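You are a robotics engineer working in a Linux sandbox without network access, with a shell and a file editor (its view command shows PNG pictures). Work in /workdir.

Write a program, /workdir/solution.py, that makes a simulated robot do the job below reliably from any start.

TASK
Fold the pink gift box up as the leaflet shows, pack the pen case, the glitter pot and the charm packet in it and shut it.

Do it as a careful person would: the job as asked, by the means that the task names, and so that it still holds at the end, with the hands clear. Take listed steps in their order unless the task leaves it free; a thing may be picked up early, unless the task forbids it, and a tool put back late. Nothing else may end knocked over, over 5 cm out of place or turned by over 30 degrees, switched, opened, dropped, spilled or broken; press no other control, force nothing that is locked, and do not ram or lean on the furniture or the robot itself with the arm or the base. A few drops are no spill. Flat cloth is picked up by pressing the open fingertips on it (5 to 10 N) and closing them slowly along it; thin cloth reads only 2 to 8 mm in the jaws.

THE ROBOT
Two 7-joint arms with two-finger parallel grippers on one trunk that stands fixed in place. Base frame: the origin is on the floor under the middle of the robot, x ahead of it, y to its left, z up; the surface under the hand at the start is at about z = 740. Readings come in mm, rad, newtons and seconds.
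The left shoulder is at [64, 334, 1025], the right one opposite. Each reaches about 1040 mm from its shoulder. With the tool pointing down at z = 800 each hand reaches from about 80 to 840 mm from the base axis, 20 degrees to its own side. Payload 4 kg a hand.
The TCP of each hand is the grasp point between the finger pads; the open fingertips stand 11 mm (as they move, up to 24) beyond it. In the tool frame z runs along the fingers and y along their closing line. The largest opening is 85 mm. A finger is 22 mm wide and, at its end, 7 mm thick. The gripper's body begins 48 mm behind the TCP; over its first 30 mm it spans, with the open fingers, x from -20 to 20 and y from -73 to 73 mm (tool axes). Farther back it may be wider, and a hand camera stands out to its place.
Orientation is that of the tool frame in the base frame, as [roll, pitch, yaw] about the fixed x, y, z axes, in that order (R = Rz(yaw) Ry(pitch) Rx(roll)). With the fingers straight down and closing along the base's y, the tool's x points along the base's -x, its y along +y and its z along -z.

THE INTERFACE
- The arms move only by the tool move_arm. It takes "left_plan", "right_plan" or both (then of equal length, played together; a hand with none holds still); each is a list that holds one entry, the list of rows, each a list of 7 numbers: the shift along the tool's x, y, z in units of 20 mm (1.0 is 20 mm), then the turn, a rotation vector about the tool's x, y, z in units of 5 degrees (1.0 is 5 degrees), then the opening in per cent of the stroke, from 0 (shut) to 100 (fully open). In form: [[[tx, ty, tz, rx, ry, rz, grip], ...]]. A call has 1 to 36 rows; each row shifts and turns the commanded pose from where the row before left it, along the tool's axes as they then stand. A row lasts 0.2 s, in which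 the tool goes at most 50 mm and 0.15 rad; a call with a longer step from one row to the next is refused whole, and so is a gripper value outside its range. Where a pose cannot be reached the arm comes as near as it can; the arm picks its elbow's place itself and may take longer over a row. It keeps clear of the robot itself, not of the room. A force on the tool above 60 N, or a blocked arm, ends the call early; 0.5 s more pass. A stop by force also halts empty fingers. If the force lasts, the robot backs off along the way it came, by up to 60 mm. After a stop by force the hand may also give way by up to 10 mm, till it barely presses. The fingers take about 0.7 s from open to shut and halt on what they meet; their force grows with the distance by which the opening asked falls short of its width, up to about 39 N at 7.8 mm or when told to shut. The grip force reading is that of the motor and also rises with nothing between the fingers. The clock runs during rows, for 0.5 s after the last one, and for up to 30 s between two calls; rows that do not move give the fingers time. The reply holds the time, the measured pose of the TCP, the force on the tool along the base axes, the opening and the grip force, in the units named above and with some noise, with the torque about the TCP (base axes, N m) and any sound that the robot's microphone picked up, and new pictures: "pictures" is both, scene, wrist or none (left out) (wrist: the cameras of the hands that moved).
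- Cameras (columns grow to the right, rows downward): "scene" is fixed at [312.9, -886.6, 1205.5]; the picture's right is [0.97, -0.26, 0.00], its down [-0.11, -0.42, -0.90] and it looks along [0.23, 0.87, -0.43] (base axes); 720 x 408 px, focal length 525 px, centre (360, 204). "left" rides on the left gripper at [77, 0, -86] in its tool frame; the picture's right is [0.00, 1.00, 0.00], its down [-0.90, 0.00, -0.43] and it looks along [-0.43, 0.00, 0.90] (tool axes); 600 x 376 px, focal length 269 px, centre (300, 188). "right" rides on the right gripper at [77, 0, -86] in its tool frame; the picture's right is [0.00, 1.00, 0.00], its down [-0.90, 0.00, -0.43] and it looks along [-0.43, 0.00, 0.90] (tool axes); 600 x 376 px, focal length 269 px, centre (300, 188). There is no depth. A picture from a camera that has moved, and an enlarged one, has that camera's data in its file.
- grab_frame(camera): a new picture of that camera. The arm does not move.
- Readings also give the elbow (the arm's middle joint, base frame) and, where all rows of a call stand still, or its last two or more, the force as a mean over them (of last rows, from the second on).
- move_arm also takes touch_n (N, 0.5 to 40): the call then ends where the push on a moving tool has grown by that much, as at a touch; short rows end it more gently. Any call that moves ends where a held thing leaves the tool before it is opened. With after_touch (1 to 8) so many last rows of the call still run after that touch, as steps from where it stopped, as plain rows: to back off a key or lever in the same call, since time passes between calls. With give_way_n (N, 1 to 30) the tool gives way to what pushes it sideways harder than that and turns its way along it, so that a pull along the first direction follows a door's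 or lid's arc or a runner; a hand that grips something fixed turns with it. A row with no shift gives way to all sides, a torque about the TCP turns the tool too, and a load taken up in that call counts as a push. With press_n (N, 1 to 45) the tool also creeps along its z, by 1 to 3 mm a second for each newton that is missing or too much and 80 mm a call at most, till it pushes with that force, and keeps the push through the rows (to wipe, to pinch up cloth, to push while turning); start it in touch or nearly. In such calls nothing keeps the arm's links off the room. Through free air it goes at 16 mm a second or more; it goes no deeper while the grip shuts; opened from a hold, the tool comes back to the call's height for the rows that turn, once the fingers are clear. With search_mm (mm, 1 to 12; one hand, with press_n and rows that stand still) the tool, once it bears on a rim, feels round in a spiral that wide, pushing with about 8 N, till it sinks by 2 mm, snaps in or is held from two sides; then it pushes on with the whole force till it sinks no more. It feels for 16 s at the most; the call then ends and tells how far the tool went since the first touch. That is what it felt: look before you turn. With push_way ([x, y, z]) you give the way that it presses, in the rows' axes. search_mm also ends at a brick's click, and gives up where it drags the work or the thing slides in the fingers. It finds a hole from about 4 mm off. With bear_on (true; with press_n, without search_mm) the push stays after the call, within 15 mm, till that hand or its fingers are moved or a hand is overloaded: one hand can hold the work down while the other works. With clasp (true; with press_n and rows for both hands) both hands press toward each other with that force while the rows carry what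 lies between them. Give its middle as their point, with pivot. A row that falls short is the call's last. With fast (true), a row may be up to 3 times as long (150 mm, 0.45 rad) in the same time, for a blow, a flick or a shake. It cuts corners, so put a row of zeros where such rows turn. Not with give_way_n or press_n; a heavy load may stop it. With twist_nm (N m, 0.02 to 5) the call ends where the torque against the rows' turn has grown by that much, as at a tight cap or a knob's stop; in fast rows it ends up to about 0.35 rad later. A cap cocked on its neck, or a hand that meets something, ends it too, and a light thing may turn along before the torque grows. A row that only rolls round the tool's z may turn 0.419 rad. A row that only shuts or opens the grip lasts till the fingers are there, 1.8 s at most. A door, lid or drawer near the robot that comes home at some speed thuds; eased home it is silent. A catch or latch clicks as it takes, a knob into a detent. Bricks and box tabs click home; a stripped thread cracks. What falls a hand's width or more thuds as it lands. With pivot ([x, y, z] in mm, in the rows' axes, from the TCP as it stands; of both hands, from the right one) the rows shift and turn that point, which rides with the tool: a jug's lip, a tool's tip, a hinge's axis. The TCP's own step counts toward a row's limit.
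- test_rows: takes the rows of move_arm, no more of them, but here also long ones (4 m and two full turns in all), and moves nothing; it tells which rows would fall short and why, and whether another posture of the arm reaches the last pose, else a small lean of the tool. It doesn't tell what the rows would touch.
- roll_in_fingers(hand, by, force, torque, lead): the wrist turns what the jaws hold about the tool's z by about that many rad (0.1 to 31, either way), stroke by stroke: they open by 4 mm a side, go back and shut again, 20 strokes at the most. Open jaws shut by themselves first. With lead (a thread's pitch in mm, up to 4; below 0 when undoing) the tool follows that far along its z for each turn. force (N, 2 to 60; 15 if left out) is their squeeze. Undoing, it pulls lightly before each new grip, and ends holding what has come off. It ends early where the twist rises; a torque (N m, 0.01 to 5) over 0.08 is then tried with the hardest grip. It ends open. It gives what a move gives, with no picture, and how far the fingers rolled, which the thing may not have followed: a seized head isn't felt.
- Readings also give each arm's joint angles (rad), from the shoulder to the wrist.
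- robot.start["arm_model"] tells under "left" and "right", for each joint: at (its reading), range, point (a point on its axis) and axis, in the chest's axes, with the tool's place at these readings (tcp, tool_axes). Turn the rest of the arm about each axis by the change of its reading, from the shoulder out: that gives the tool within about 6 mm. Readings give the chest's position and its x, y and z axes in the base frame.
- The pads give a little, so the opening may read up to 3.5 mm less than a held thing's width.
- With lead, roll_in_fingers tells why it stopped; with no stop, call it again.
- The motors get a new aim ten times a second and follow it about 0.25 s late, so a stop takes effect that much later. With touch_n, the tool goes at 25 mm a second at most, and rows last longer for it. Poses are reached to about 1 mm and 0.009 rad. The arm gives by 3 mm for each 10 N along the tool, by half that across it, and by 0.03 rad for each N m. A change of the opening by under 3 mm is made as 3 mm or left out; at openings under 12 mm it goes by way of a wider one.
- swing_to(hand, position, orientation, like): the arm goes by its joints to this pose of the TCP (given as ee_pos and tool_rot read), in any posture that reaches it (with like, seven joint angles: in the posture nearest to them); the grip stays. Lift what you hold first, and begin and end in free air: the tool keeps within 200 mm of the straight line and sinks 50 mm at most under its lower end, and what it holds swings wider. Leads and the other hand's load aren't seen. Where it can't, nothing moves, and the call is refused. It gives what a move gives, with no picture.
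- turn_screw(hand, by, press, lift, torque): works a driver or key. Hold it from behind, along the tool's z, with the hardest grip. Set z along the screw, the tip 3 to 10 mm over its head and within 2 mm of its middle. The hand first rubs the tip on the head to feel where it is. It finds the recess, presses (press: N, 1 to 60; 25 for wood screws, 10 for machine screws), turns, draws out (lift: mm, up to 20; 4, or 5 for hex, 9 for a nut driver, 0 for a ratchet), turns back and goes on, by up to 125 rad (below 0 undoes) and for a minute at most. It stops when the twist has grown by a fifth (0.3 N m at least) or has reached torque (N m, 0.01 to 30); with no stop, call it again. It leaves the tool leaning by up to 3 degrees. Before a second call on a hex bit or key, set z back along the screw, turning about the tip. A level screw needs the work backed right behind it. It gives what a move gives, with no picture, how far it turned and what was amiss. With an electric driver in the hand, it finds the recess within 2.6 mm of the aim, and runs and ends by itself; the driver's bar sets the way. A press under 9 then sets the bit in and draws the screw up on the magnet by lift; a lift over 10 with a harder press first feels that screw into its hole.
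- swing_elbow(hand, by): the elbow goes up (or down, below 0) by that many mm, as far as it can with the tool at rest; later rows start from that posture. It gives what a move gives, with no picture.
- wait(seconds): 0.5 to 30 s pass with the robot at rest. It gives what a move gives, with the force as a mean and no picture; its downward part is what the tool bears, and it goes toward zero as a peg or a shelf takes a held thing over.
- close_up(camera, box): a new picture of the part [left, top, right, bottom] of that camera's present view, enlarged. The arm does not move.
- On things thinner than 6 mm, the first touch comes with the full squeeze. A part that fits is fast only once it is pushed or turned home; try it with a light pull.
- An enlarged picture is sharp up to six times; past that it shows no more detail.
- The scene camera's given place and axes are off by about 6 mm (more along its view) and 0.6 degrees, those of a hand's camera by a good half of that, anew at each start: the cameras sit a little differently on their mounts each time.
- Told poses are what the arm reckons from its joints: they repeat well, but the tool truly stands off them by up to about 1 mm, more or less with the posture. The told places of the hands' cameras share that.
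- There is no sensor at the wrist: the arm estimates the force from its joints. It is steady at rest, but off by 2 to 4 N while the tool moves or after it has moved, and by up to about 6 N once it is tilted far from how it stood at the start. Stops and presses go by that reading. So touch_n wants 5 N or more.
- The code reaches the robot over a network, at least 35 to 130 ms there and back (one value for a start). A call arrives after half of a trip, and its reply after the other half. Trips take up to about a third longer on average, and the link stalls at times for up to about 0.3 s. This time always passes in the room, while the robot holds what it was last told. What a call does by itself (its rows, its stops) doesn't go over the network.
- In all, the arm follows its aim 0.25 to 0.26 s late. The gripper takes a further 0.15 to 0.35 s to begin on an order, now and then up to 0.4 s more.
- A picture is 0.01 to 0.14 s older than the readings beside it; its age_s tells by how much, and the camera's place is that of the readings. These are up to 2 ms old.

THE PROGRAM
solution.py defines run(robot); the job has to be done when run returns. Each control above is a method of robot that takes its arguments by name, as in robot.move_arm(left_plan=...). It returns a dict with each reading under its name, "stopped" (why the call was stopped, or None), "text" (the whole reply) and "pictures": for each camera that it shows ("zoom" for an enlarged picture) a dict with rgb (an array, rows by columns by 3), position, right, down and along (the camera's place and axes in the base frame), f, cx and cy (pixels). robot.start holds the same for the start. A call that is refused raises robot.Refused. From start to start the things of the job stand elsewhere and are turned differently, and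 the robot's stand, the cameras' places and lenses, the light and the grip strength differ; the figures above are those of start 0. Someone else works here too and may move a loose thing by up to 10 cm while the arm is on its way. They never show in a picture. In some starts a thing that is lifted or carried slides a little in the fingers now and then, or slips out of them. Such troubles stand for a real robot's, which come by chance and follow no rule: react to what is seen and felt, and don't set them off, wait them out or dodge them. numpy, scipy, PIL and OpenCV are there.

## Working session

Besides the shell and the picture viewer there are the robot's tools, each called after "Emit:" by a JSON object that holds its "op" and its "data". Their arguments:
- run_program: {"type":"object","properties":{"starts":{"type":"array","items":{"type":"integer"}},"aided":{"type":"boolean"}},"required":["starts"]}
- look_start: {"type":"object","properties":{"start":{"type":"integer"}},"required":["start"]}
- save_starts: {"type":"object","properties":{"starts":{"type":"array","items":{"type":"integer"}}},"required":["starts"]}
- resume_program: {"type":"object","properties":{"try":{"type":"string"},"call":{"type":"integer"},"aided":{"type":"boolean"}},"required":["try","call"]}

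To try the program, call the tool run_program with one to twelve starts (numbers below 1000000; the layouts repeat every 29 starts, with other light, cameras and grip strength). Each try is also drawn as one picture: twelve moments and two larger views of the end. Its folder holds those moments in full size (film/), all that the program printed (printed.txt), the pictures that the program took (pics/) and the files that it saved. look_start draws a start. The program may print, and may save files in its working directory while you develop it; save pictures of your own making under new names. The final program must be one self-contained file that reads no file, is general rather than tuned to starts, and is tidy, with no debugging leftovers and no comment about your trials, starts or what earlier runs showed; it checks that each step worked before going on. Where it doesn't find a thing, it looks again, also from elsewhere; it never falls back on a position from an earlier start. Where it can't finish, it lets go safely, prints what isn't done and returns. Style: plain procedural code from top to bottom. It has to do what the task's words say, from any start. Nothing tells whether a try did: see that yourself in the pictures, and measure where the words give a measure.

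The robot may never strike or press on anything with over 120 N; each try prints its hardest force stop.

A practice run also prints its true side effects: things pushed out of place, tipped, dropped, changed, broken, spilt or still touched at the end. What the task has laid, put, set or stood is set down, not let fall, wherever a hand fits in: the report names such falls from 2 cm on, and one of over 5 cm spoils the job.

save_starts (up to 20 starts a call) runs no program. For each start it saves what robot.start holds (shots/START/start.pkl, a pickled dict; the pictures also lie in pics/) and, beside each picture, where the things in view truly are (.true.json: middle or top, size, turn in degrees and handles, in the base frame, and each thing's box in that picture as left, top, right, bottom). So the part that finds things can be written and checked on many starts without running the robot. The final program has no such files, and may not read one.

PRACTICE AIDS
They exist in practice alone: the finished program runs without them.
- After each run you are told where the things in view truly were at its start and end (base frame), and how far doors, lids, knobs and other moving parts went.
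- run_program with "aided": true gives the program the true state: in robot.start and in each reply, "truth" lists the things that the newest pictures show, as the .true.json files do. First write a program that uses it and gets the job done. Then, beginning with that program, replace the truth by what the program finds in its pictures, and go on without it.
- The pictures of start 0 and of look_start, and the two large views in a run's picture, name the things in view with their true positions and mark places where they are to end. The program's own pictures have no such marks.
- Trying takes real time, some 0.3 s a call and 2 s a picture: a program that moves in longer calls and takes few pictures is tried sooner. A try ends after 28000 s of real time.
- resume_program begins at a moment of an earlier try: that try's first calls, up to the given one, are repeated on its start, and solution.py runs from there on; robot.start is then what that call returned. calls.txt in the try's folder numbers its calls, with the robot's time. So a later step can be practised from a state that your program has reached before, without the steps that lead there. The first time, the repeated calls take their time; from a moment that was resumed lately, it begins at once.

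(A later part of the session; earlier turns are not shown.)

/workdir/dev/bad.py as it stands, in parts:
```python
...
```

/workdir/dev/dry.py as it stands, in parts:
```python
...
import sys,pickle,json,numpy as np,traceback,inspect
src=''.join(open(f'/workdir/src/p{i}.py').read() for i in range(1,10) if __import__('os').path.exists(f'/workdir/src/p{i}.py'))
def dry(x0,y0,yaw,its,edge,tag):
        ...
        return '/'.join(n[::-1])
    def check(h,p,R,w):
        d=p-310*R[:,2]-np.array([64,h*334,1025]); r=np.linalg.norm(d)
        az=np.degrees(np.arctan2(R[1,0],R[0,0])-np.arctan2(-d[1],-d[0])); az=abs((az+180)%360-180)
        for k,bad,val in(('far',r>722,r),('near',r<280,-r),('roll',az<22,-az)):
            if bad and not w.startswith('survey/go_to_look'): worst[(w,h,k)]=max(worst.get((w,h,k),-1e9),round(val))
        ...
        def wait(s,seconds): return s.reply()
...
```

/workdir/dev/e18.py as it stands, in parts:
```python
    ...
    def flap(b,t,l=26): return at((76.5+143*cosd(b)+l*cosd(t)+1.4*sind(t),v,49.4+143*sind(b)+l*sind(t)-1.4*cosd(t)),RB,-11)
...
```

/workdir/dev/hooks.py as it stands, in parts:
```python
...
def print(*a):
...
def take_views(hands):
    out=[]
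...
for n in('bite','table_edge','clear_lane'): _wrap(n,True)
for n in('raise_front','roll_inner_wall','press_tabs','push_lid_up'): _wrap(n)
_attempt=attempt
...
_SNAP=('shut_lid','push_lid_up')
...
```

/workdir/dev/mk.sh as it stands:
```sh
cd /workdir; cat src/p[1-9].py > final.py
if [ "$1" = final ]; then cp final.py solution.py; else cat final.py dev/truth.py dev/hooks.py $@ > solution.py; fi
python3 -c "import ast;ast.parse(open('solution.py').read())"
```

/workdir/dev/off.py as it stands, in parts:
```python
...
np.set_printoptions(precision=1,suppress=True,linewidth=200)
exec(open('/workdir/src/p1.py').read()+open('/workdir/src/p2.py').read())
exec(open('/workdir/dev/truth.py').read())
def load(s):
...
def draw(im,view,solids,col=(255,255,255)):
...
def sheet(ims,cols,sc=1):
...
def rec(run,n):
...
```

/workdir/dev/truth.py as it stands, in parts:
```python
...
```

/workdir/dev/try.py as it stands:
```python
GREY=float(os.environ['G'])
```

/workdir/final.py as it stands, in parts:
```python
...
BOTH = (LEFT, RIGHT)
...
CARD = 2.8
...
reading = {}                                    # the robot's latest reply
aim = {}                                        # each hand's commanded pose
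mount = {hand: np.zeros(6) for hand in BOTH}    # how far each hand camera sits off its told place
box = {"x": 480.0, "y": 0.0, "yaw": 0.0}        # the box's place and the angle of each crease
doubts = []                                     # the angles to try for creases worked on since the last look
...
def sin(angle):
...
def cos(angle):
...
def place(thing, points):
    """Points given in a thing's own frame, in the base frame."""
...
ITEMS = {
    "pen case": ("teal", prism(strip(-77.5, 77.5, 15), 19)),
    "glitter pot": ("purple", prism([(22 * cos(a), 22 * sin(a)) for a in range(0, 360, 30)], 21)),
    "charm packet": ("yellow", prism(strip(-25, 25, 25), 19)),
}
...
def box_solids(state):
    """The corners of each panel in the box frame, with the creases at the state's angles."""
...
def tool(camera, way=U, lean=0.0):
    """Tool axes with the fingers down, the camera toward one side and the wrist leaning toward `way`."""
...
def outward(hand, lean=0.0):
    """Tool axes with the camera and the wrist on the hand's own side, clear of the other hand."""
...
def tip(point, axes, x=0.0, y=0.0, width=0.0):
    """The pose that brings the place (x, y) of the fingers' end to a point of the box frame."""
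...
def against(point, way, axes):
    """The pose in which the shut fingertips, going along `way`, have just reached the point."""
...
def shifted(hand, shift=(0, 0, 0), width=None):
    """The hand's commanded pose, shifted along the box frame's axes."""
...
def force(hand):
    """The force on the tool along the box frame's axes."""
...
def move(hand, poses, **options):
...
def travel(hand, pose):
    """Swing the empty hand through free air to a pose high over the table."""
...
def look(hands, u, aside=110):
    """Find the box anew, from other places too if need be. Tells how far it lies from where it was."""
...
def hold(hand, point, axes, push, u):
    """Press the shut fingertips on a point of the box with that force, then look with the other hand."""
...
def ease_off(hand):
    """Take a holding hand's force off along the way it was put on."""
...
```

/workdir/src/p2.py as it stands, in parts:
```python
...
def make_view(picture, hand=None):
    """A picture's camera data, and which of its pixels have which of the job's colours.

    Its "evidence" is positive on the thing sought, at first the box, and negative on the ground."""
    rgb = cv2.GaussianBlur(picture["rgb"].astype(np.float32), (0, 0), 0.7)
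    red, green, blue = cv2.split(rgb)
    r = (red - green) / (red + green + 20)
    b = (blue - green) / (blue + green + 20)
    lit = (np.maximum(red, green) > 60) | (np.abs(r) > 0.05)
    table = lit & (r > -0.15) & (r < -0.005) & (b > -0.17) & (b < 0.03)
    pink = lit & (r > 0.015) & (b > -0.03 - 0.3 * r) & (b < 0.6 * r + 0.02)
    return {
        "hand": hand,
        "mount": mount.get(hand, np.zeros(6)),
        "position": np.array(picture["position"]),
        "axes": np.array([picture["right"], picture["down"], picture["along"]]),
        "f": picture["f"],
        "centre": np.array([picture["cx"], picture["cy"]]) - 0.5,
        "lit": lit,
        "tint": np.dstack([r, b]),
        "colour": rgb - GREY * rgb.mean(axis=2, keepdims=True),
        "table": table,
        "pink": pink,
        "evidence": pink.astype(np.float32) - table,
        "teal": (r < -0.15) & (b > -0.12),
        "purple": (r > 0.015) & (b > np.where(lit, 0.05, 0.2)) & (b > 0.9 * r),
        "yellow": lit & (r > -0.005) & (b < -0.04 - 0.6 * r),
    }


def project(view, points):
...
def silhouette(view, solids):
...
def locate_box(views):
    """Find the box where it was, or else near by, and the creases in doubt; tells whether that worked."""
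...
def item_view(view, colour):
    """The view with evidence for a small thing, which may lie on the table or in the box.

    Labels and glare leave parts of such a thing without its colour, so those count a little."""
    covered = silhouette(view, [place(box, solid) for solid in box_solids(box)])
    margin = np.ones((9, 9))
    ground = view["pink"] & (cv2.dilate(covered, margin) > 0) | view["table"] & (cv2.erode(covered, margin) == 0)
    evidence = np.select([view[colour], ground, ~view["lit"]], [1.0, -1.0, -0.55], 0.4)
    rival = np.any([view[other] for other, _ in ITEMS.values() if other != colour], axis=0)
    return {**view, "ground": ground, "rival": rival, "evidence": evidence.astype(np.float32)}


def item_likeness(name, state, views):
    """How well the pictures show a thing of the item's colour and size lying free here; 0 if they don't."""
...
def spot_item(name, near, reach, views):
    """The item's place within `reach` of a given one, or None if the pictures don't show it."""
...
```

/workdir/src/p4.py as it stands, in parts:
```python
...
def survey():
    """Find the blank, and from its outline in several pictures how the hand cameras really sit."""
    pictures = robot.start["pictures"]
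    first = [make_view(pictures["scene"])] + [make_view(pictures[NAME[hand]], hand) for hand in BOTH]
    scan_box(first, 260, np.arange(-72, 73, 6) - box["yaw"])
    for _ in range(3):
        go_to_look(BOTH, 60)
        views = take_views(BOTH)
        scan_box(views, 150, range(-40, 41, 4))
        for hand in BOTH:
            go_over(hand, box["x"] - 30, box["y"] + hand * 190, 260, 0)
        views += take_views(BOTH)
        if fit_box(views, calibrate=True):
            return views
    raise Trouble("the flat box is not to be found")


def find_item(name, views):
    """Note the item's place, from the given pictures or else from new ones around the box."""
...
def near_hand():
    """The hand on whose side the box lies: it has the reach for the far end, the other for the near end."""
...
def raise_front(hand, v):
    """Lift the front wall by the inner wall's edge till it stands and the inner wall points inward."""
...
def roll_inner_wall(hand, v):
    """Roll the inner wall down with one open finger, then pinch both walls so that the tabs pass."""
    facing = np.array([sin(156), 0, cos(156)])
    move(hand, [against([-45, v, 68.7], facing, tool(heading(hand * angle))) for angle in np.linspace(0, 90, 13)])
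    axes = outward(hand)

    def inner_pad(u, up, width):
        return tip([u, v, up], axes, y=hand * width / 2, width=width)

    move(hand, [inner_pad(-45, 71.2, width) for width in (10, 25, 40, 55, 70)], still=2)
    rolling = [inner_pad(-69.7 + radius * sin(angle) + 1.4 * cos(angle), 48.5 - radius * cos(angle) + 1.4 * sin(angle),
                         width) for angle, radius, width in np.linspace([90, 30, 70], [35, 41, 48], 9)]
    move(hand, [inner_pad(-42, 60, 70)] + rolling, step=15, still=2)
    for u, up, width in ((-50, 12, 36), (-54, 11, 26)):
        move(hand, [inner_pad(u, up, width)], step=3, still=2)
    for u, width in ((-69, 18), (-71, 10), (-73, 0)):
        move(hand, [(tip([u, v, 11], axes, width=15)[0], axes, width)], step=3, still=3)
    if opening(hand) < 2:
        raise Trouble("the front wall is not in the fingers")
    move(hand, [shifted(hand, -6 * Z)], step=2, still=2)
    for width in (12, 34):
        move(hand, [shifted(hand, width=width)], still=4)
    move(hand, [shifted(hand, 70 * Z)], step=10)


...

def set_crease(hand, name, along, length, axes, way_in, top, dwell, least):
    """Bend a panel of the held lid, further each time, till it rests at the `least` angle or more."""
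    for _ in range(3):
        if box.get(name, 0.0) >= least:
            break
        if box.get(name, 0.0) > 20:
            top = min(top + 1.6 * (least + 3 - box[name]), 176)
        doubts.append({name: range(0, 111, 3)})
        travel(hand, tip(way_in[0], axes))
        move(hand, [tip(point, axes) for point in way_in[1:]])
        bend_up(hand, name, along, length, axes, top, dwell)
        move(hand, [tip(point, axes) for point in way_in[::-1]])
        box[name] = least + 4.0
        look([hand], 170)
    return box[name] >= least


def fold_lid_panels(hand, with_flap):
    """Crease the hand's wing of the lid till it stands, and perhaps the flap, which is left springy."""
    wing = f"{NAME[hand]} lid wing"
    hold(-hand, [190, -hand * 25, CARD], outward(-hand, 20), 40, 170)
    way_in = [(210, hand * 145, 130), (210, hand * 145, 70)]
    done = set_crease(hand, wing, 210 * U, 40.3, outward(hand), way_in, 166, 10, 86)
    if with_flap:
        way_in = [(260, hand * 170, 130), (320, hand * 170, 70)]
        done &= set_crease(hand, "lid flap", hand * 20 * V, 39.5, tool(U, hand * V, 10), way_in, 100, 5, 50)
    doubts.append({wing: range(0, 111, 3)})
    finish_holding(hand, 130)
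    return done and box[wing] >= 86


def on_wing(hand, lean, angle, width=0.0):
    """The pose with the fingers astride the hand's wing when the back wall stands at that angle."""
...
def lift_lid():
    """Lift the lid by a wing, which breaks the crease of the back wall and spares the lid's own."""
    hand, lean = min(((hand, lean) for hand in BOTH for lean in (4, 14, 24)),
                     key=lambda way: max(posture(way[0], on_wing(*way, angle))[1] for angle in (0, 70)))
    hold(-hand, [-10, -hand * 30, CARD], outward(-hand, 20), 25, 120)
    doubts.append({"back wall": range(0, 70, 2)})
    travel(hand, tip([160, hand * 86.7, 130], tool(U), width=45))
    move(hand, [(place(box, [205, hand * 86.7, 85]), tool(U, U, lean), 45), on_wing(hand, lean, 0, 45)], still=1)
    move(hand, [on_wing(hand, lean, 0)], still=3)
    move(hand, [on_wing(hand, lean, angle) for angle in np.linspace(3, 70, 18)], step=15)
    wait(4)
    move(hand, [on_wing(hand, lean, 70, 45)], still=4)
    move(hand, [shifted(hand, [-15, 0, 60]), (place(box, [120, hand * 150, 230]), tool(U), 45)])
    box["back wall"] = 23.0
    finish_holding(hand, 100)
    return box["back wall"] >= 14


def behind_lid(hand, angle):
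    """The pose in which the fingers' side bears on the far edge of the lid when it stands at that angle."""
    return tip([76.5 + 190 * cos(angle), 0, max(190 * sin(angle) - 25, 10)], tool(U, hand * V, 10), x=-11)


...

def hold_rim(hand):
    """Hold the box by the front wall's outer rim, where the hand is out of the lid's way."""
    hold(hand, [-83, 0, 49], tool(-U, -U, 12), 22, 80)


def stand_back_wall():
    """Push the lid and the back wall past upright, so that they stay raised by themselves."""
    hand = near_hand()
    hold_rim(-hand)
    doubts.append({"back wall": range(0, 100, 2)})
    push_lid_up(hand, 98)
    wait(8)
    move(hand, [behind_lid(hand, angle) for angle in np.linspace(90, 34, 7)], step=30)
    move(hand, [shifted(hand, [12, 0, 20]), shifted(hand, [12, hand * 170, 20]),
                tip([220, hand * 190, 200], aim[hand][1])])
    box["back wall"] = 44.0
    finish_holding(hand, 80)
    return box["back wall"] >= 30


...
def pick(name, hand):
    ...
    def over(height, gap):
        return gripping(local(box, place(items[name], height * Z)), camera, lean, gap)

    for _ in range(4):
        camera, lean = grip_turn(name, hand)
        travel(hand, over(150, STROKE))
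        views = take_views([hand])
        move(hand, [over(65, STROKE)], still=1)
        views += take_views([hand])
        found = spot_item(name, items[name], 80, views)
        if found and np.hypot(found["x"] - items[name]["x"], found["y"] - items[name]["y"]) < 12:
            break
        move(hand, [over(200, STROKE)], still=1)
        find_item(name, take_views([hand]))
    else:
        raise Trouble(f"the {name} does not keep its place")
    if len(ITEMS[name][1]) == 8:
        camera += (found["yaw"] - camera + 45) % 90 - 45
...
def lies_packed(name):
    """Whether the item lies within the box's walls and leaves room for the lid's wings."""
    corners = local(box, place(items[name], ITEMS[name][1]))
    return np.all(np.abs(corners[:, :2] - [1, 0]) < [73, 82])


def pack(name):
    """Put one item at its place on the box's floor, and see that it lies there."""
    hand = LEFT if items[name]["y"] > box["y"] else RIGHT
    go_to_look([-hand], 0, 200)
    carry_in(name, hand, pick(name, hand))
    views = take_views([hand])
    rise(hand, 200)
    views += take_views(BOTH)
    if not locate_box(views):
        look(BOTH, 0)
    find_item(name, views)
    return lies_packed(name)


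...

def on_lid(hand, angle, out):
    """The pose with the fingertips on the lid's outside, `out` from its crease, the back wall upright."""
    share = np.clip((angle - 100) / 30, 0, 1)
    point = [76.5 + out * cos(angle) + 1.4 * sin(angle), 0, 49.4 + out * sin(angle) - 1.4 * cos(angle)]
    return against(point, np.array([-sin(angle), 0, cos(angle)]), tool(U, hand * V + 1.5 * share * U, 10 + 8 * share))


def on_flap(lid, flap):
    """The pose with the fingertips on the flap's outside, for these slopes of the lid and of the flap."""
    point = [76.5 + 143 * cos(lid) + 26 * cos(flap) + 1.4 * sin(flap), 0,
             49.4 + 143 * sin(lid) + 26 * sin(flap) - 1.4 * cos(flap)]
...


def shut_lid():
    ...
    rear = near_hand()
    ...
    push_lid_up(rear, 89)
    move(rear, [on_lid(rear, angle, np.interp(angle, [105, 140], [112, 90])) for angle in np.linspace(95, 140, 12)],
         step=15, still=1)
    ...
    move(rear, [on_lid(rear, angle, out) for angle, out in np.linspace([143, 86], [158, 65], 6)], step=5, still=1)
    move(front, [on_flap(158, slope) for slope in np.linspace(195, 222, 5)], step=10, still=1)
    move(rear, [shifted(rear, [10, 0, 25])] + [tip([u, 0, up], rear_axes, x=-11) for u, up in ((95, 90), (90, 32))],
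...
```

```bash
cd /workdir && python3 - <<'E'
def sub(f,a,b):
    s=open(f).read(); assert s.count(a)==1,(f,a,s.count(a)); open(f,'w').write(s.replace(a,b))
p2='src/p2.py'
sub(p2,'GREY * ','')
sub(p2,'''    ground = view["pink"] & (cv2.dilate(covered, margin) > 0) | view["table"] & (cv2.erode(covered, margin) == 0)
''','''    card, redness = view["pink"] & (cv2.dilate(covered, margin) > 0), view["tint"][..., 0]
    if card.any():
        card &= redness > 0.45 * np.median(redness[card])
    ground = card | view["table"] & (cv2.erode(covered, margin) == 0)
''')
E
rm dev/try.py
cat > dev/item.py <<'E'
exec(open('/workdir/dev/off.py').read())
ims=[]
for a in sys.argv[1:]:
    run,n=a.split(':'); d=rec(run,int(n)); name=d['name']; col,corners=ITEMS[name]; t=d['T'][name]
    r=spot_item(name,d['near'],max(80,d['reach']),d['views'])
    ts={'x':t['centre'][0],'y':t['centre'][1],'yaw':t['yaw']+90*(name[0]=='p')}
    print(a,name,r and np.array([r['x']-ts['x'],r['y']-ts['y']]),'true likeness',item_likeness(name,ts,[item_view(v,col) for v in d['views']]))
    for v in d['views']:
        iv=item_view(v,col); e=cv2.applyColorMap(np.uint8((iv['evidence']+1)*127),cv2.COLORMAP_JET); im=v['bgr'].copy()
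        draw(e,v,[place(r or ts,corners)]); c=np.clip(project(v,place(ts,[[0,0,10]]))[0].astype(int),[100,125],[500,251])
        ims+=[x[c[1]-125:c[1]+125,c[0]-100:c[0]+100] for x in(im,e)]
sheet(ims,8,1)
E
python3 dev/item.py 041_start1:40 041_start1:41 041_start1:44 042_start6:33 042_start6:28 042_start6:41
```

```text
041_start1:40 pen case None true likeness 1.6044626124963601
041_start1:41 pen case [ 0.7 -1.4] true likeness 1.5824929030309791
041_start1:44 pen case [ 0.9 -0.5] true likeness 1.7972863104679089
042_start6:33 pen case [-1.7  2.2] true likeness 1.5697588677786698
042_start6:28 pen case [1.6 5.1] true likeness 1.429566448998119
042_start6:41 charm packet [0.2 2.8] true likeness 1.7543628034368188
```

View /workdir/pics/a.png

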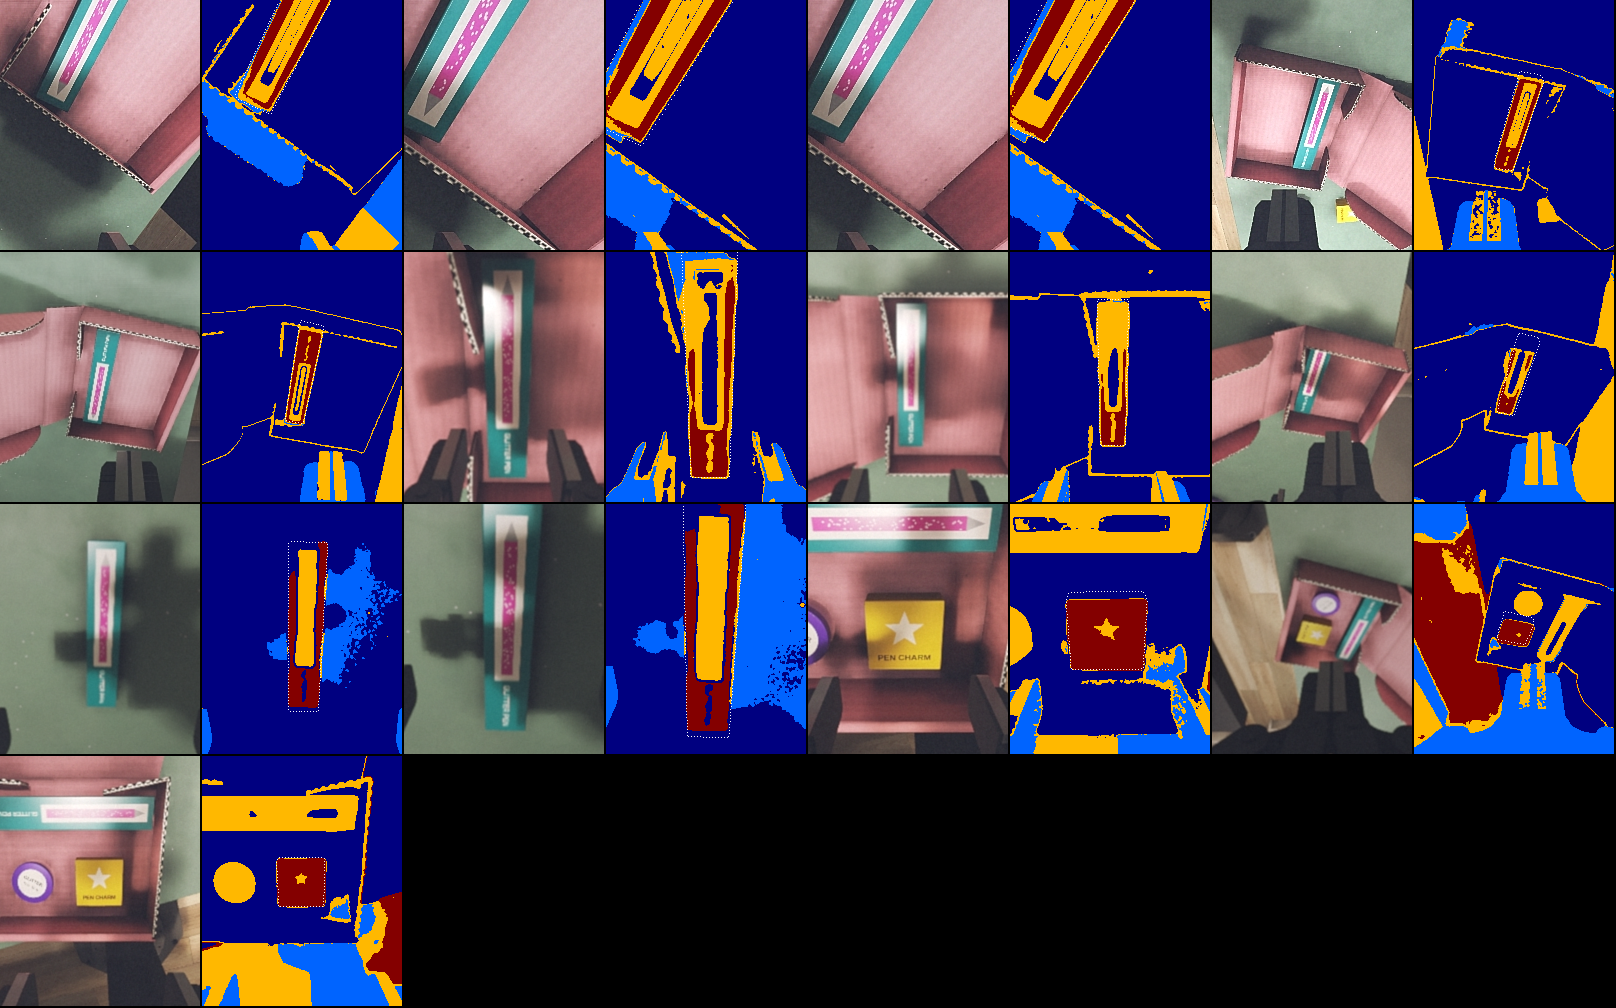

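```bash
cd /workdir && python3 - <<'E'
exec(open('/workdir/dev/off.py').read())
import os
def stat(tag,v,t):
    ts={'x':t['centre'][0],'y':t['centre'][1],'yaw':t['yaw']+90}
    c=ITEMS['pen case'][1]; m=silhouette(v,[place(ts,c*[.98,.9,1])])>0; lab=silhouette(v,[place(ts,c*[.9,.62,1])])>0
    ring=(silhouette(v,[place(ts,c+np.sign(c)*[40,40,0])])>0)&~(silhouette(v,[place(ts,c+np.sign(c)*[8,8,0])])>0)&v['table']
    m&=~lab
    if m.sum()<60 or ring.sum()<100: return
    r,b=v['tint'][...,0],v['tint'][...,1]; q=b-r
    print(tag,'pen r',np.percentile(r[m],[25,50,75]).round(2).tolist(),'q',np.percentile(q[m],[10,25,50]).round(2).tolist(),'table q',np.percentile(q[v['table']],[50,99]).round(2).tolist(),np.percentile(q[ring],[50,99]).round(2).tolist())
for run,ns in(('040_start12',(2,27,28)),('041_start1',(2,33)),('042_start6',(2,28)),('042_start0',(2,)),('042_start9',(2,))):
    for n in ns:
        d=rec(run,n)
        for v in d['views']: stat(f'{run}:{n}',v,d['T']['pen case'])
for h in BOTH: mount[h][:]=0
for s in range(15):
    st,T=load(s); stat(s,make_view(st['pictures']['left'],1),T['pen case'])
E
```

```text
040_start12:2 pen r [-0.29, -0.2, -0.13] q [0.06, 0.12, 0.21] table q [0.01, 0.07] [0.02, 0.07]
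040_start12:27 pen r [-0.24, -0.16, -0.09] q [0.05, 0.09, 0.17] table q [0.01, 0.07] [0.01, 0.06]
040_start12:27 pen r [-0.19, -0.15, -0.08] q [0.07, 0.1, 0.17] table q [0.01, 0.08] [0.01, 0.07]
040_start12:28 pen r [-0.19, -0.15, -0.08] q [0.07, 0.1, 0.17] table q [0.01, 0.08] [0.01, 0.07]
041_start1:2 pen r [-0.27, -0.19, -0.15] q [0.08, 0.17, 0.21] table q [0.01, 0.06] [0.01, 0.06]
041_start1:33 pen r [-0.32, -0.23, -0.15] q [0.06, 0.16, 0.24] table q [0.01, 0.07] [0.01, 0.07]
041_start1:33 pen r [-0.25, -0.17, -0.13] q [0.05, 0.17, 0.2] table q [0.01, 0.07] [0.01, 0.07]
042_start6:2 pen r [-0.2, -0.12, -0.09] q [0.02, 0.12, 0.14] table q [-0.03, 0.03] [-0.03, 0.02]
042_start6:28 pen r [-0.25, -0.17, -0.08] q [0.01, 0.06, 0.16] table q [-0.03, 0.03] [-0.03, 0.03]
042_start6:28 pen r [-0.23, -0.17, -0.09] q [-0.0, 0.07, 0.18] table q [-0.03, 0.04] [-0.03, 0.02]
042_start0:2 pen r [-0.4, -0.35, -0.28] q [0.24, 0.3, 0.37] table q [0.06, 0.08] [0.06, 0.08]
042_start9:2 pen r [-0.24, -0.17, -0.08] q [0.03, 0.07, 0.15] table q [-0.01, 0.06] [-0.01, 0.01]
042_start9:2 pen r [-0.14, -0.12, -0.11] q [0.09, 0.14, 0.16] table q [0.01, 0.02] [0.01, 0.03]
0 pen r [-0.33, -0.21, -0.13] q [0.13, 0.17, 0.25] table q [0.06, 0.08] [0.06, 0.07]
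1 pen r [-0.3, -0.21, -0.18] q [0.18, 0.2, 0.23] table q [0.01, 0.06] [0.02, 0.06]
2 pen r [-0.28, -0.15, -0.09] q [0.07, 0.1, 0.16] table q [0.02, 0.07] [0.02, 0.06]
3 pen r [-0.36, -0.28, -0.19] q [0.17, 0.23, 0.3] table q [0.06, 0.08] [0.06, 0.08]
4 pen r [-0.32, -0.22, -0.12] q [0.08, 0.12, 0.24] table q [0.06, 0.09] [0.06, 0.09]
5 pen r [-0.2, -0.19, -0.17] q [0.16, 0.18, 0.2] table q [0.01, 0.08] [0.01, 0.07]
6 pen r [-0.29, -0.23, -0.14] q [0.06, 0.12, 0.2] table q [-0.03, 0.01] [-0.03, 0.01]
7 pen r [-0.26, -0.2, -0.13] q [0.09, 0.15, 0.23] table q [0.06, 0.08] [0.06, 0.07]
8 pen r [-0.38, -0.21, -0.11] q [0.1, 0.14, 0.23] table q [0.02, 0.08] [0.02, 0.09]
9 pen r [-0.16, -0.07, -0.03] q [-0.05, 0.01, 0.05] table q [-0.01, 0.02] [-0.02, 0.03]
10 pen r [-0.3, -0.25, -0.19] q [0.16, 0.21, 0.27] table q [0.04, 0.07] [0.05, 0.08]
11 pen r [-0.29, -0.12, -0.08] q [0.04, 0.06, 0.13] table q [0.02, 0.06] [0.02, 0.06]
12 pen r [-0.21, -0.11, -0.07] q [0.04, 0.08, 0.13] table q [0.01, 0.06] [0.02, 0.07]
13 pen r [-0.21, -0.17, -0.11] q [0.15, 0.17, 0.22] table q [0.05, 0.09] [0.06, 0.1]
14 pen r [-0.3, -0.25, -0.16] q [0.1, 0.17, 0.26] table q [0.03, 0.07] [0.03, 0.06]
```

```bash
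cd /workdir && python3 - <<'E'
def sub(f,a,b):
    s=open(f).read(); assert s.count(a)==1,(f,a,s.count(a)); open(f,'w').write(s.replace(a,b))
p2='src/p2.py'
sub(p2,'''    table = lit & (r > -0.15) & (r < -0.005) & (b > -0.17) & (b < 0.03)
''','''    table = lit & (r > -0.15) & (r < -0.005) & (b > -0.17) & (b < 0.03)
    bluish = np.median((b - r)[table]) + 0.07 if table.any() else 0.1
    teal = (r < -0.15) & (b > -0.12) | lit & (r < -0.04) & (b - r > bluish)
    table &= ~teal
''')
sub(p2,'''        "teal": (r < -0.15) & (b > -0.12),
''','''        "teal": teal,
''')
E
(OMP_NUM_THREADS=1 python3 dev/chain.py 040 > /tmp/g1 & OMP_NUM_THREADS=1 python3 dev/chain.py 041_start1 042 > /tmp/g0; wait); cut -c1-220 /tmp/g1 /tmp/g0
```

```text
040_start12 [-1.8  0.4 -0.7  0.1  0.1  0.1] [ 2.2 -3.8 -3.4  0.2 -0.2  0.5]
   box mean [-0.5 -1.3  0.2] max [1.3 2.4 0.5] bad []
   items 2p:-2,-2 3g:-1,-3 4c:0,-1 27p:-0,-2 28p:-1,-0 29p:-0,-2 30p:-0,-2 31p:-0,-2 32p:-0,-2 33p:-2,-2 34p:-0,-2 35p:-0,-2 36p:-0,-2 37p:-1,0 38p:-1,0 39p:-1,-2 41p:-0,-2 42p:-0,-2 43p:-1,-2 44p:-0,-2 45p:-0,-2 46p:-0,
rms [0.7, 1.4, 0.26] [0.67, 1.67]
041_start1 [ 3.1 -1.6  3.9  0.   0.1 -0.2] [-2.7 -0.3 -1.  -0.2 -0.1  0.1]
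   box mean [ 1.   0.7 -0.2] max [1.8 1.4 0.5] bad ['40p']
   items 2p:0,-1 3g:-0,-0 4c:-0,0 33p:1,-0 41p:0,-2 42p:-0,-2 44p:2,7 45g:0,0 47g:1,-2 48c:-1,0 50c:0,2
042_start0 [ 0.6  0.9  3.8 -0.4 -0.2 -0.2] [-0.2  1.1  2.5 -0.1  0.   0.1]
   box mean [1.  0.5 0.1] max [1.5 1.2 0.4] bad []
   items 2p:0,1 3g:0,1 4c:0,2
042_start6 [0.8 1.2 1.8 0.2 0.2 0.4] [-1.6 -0.3  5.4 -0.3  0.1 -0.4]
   box mean [ 0.5 -0.7  0.3] max [2.1 1.8 1.2] bad []
   items 2p:-3,-1 3g:-1,-0 4c:-1,0 28p:1,2 33p:-1,3 34g:-0,0 37g:-1,0 38c:-1,1 41c:-0,1
042_start9 [-0.7 -0.2  9.3 -0.1 -0.  -0. ] [-0.4 -0.6  5.5  0.3  0.  -0. ]
   box mean [1.  0.1 0.1] max [1.3 0.4 0.1] bad []
   items 2p:-1,-1 3g:1,-1 4c:0,1
rms [1.05, 0.78, 0.3] [0.95, 1.89]
```

```bash
cd /workdir && cat > dev/ed.py <<'E'
def sub(f,a,b):
    s=open(f).read(); assert s.count(a)==1,(f,a,s.count(a)); open(f,'w').write(s.replace(a,b))
def block(f,start,end,new):
    s=open(f).read(); a=s.index(start); b=s.index(end,a+1) if end else len(s); open(f,'w').write(s[:a]+new+s[b:])
p1,p2,p3,p4,p5=[f'/workdir/src/p{i}.py' for i in range(1,6)]
E
python3 - <<'E'
exec(open('/workdir/dev/ed.py').read())
block(p4,'''    move(hand, [shifted(hand, -6 * Z)], step=2, still=2)''','def set_crease(','''

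def press_tabs(hand, push):
    """Press on the front wall's top with that force, to drive the tabs into their slots."""
    def over(up):
        return against([-73, hand * 60, up], -Z, outward(hand, 25))

    move(hand, [over(75), over(60)], still=3)
    rest = force(hand)
    for up in range(47, 26, -3):
        move(hand, [over(up)], step=3, still=2)
        if force(hand)[2] - rest[2] > push:
            break
    wait(3)
    move(hand, [over(75)], step=15)


def fold_front():
    """Stand the front wall up and roll the inner wall over the ears till both tabs click home."""
    hand = -near_hand()
    hold(-hand, [35, -hand * 25, CARD], outward(-hand, 25), 38, -40)
    doubts.append({"front wall": range(0, 91, 15), "wall top": (0, 45, 90), "inner wall": (0, 20, 90)})
    raise_front(hand, hand * 25)
    roll_inner_wall(hand, hand * 25)
    ease_off(-hand)
    move(-hand, [shifted(-hand, 68 * Z)])
    for push in (28, 36, 42):
        # A loose pinch keeps the tabs over their slots and lets them slide.
        move(hand, [shifted(hand, width=8)], still=4)
        press_tabs(-hand, push)
        if reading["clicks"] >= 2:
            break
        move(hand, [shifted(hand, width=0)], still=6)
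    for width in (16, 34):
        move(hand, [shifted(hand, width=width)], still=3)
    move(hand, [shifted(hand, 70 * Z)], step=10)
    box.update({"front wall": 90.0, "wall top": 90.0, "inner wall": 90.0})
    move(-hand, [shifted(-hand, [0, -hand * 70, 55])])
    look(BOTH, 0)
    return reading["clicks"] >= 2 and box["front wall"] >= 75


''')
sub(p4,'way_in, 166, 10, 86)','way_in, 162, 10, 86)')
sub(p4,'for angle in (0, 70)))','for angle in (0, 78)))')
sub(p4,'''for angle in np.linspace(3, 70, 18)], step=15)
    wait(4)
    move(hand, [on_wing(hand, lean, 70, 45)], still=4)''','''for angle in np.linspace(3, 78, 20)], step=15)
    wait(6)
    move(hand, [on_wing(hand, lean, 78, 45)], still=4)''')
sub(p4,'box["back wall"] = 23.0','box["back wall"] = 26.0')
block(p4,'def behind_lid(','def hold_rim(','''def behind_lid(hand, angle, u=None, v=0):
    """The pose with the fingers' side on the lid's far edge when it stands at that angle, or at (u, v) beside it."""
    return tip([u or 76.5 + 190 * cos(angle), v, max(190 * sin(angle) - 25, 10)], tool(U, hand * V, 10), x=-11)


def push_lid_up(hand, top):
    """Bring the fingers in from the side, behind the lid and its flap, and push the lid up to that angle."""
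    start = box["back wall"]
    behind = np.vstack(box_solids({**box, "lid flap": 45}))[:, 0].max() + 21
    travel(hand, behind_lid(hand, 90, 220, hand * 190))
    move(hand, [behind_lid(hand, start, behind, v) for v in (hand * 170, 0)])
    move(hand, [behind_lid(hand, angle) for angle in np.linspace(start + 3, top, 2 + int((top - start) / 6))], step=15)


''')
sub(p4,'hold(hand, [-83, 0, 49], tool(-U, -U, 12), 22, 80)','hold(hand, [-81, 0, 47], tool(-U, -U, 17), 22, 80)')
sub(p4,'''    move(hand, [behind_lid(hand, angle) for angle in np.linspace(90, 34, 7)], step=30)
    move(hand, [shifted(hand, [12, 0, 20]), shifted(hand, [12, hand * 170, 20]),
                tip([220, hand * 190, 200], aim[hand][1])])
''','''    move(hand, [behind_lid(hand, angle) for angle in np.linspace(90, 40, 7)], step=30)
    move(hand, [behind_lid(hand, 42, 250, v) for v in (0, hand * 170)] + [behind_lid(hand, 90, 220, hand * 190)])
''')
sub(p4,'''    if not locate_box(views):
        look(BOTH, 0)
    find_item(name, views)
''','''    if not locate_box(views[1:] + take_views([-hand])):
        look(BOTH, 0)
    find_item(name, views)
''')
sub(p4,'''    views += take_views(BOTH)
    if not locate_box''','''    views += take_views([hand])
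    if not locate_box''')
sub(p4,'< [73, 82])','< [73, 83.5])')
block(p4,'def on_lid(','def on_flap(','''def on_lid(hand, slope):
    """The pose with the fingertips on the lid's outside when it has that slope, the back wall upright."""
    share = np.clip((slope - 100) / 30, 0, 1)
    out = np.interp(slope, [105, 140, 158], [112, 90, 65])
    point = [76.5 + out * cos(slope) + 1.4 * sin(slope), 0, 49.4 + out * sin(slope) - 1.4 * cos(slope)]
    return against(point, np.array([-sin(slope), 0, cos(slope)]), tool(U, hand * V + 1.5 * share * U, 10 + 8 * share))


''')
block(p4,'''    move(rear, [on_lid(rear, angle, np.interp''','''    move(front, [on_flap(158, slope) for slope in np.linspace(195''','''    move(rear, [on_lid(rear, slope) for slope in np.linspace(95, 123, 8)], step=15, still=1)
    ease_off(front)
    move(front, [shifted(front, [-20, 0, 5]), tip([-105, 0, 105], front_axes, x=-11)], step=10)
    move(rear, [on_lid(rear, slope) for slope in np.linspace(126, 158, 13)], step=6, still=1)
''')
s=open('/workdir/dev/dry.py').read()
s=s.replace("    def check(h,p,R,w):\n","""    def cloud(w):
        P=[]
        def bx(x,y,z): P.extend(np.stack(np.meshgrid(*[np.linspace(a,b,max(2,int((b-a)/9)+1)) for a,b in(x,y,z)]),-1).reshape(-1,3))
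        bx((-11,11),(-12.6-w/2,12.6+w/2),(0,42)); bx((-18,18),(-35-w/3,35+w/3),(62,75)); bx((-18,18),(-61-w/7,61+w/7),(80,105)); bx((-53,-30),(-20,20),(105,143)); bx((65,95),(-22,22),(105,135))
        for z in range(110,340,12):
            for a in range(0,360,20): P.append(np.array([np.cos(np.radians(a)),np.sin(np.radians(a)),0])*(38 if z<190 else 48)+[0,0,z])
        return np.array(P)*[1,1,-1]+[0,0,24]
    CL={}; from scipy.spatial import cKDTree
    def check(h,p,R,w):
        if np.linalg.norm(P[1][0]-P[-1][0])<330:
            c=[P[k][0]+CL.setdefault(round(P[k][2]),None if round(P[k][2]) in CL else cloud(P[k][2]))@P[k][1].T for k in(1,-1)]
            g=cKDTree(c[0]).query(c[1],distance_upper_bound=30)[0].min()
            if g<18: worst[(w,h,'gap')]=max(worst.get((w,h,'gap'),-1e9),-round(g))
""")
open('/workdir/dev/dry.py','w').write(s)
E
sed -i "s/_SNAP=.*/_SNAP=('shut_lid','push_lid_up')/; s/for n in('raise_front','roll_inner_wall','press_tabs','push_lid_up')/for n in('raise_front','roll_inner_wall','press_tabs')/" dev/hooks.py
sed -n '/^def roll_inner_wall/,/^def press_tabs/p' src/p4.py; (python3 dev/dry.py 1 9 12 >/tmp/a 2>&1 & python3 dev/dry.py 2 6 14 > /tmp/b 2>&1; wait); cut -c1-900 /tmp/a /tmp/b
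```

```text
def roll_inner_wall(hand, v):
    """Roll the inner wall down with one open finger, then pinch both walls so that the tabs pass."""
    facing = np.array([sin(156), 0, cos(156)])
    move(hand, [against([-45, v, 68.7], facing, tool(heading(hand * angle))) for angle in np.linspace(0, 90, 13)])
    axes = outward(hand)

    def inner_pad(u, up, width):
        return tip([u, v, up], axes, y=hand * width / 2, width=width)

    move(hand, [inner_pad(-45, 71.2, width) for width in (10, 25, 40, 55, 70)], still=2)
    rolling = [inner_pad(-69.7 + radius * sin(angle) + 1.4 * cos(angle), 48.5 - radius * cos(angle) + 1.4 * sin(angle),
                         width) for angle, radius, width in np.linspace([90, 30, 70], [35, 41, 48], 9)]
    move(hand, [inner_pad(-42, 60, 70)] + rolling, step=15, still=2)
    for u, up, width in ((-50, 12, 36), (-54, 11, 26)):
        move(hand, [inner_pad(u, up, width)], step=3, still=2)
    for u, width in ((-69, 18), (-71, 10), (-73, 0)):
        move(hand, [(tip([u, v, 11], axes, width=15)[0], axes, width)], step=3, still=3)
    if opening(hand) < 2:
        raise Trouble("the front wall is not in the fingers")


def press_tabs(hand, push):
1 (554.0, -119.0, -36.0) calls 322 {}
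9 (450.0, 100.0, 36.0) calls 322 {}
12 (439.0, -52.0, -4.0) calls 311 {}
2 (547.0, -166.0, 30.0) calls 322 {}
6 (594.0, 44.0, -24.0) calls 322 {}
14 (401.0, 5.0, -10.0) calls 322 {}
```

```bash
cd /workdir
bash dev/mk.sh
```

```text
(no output)
```

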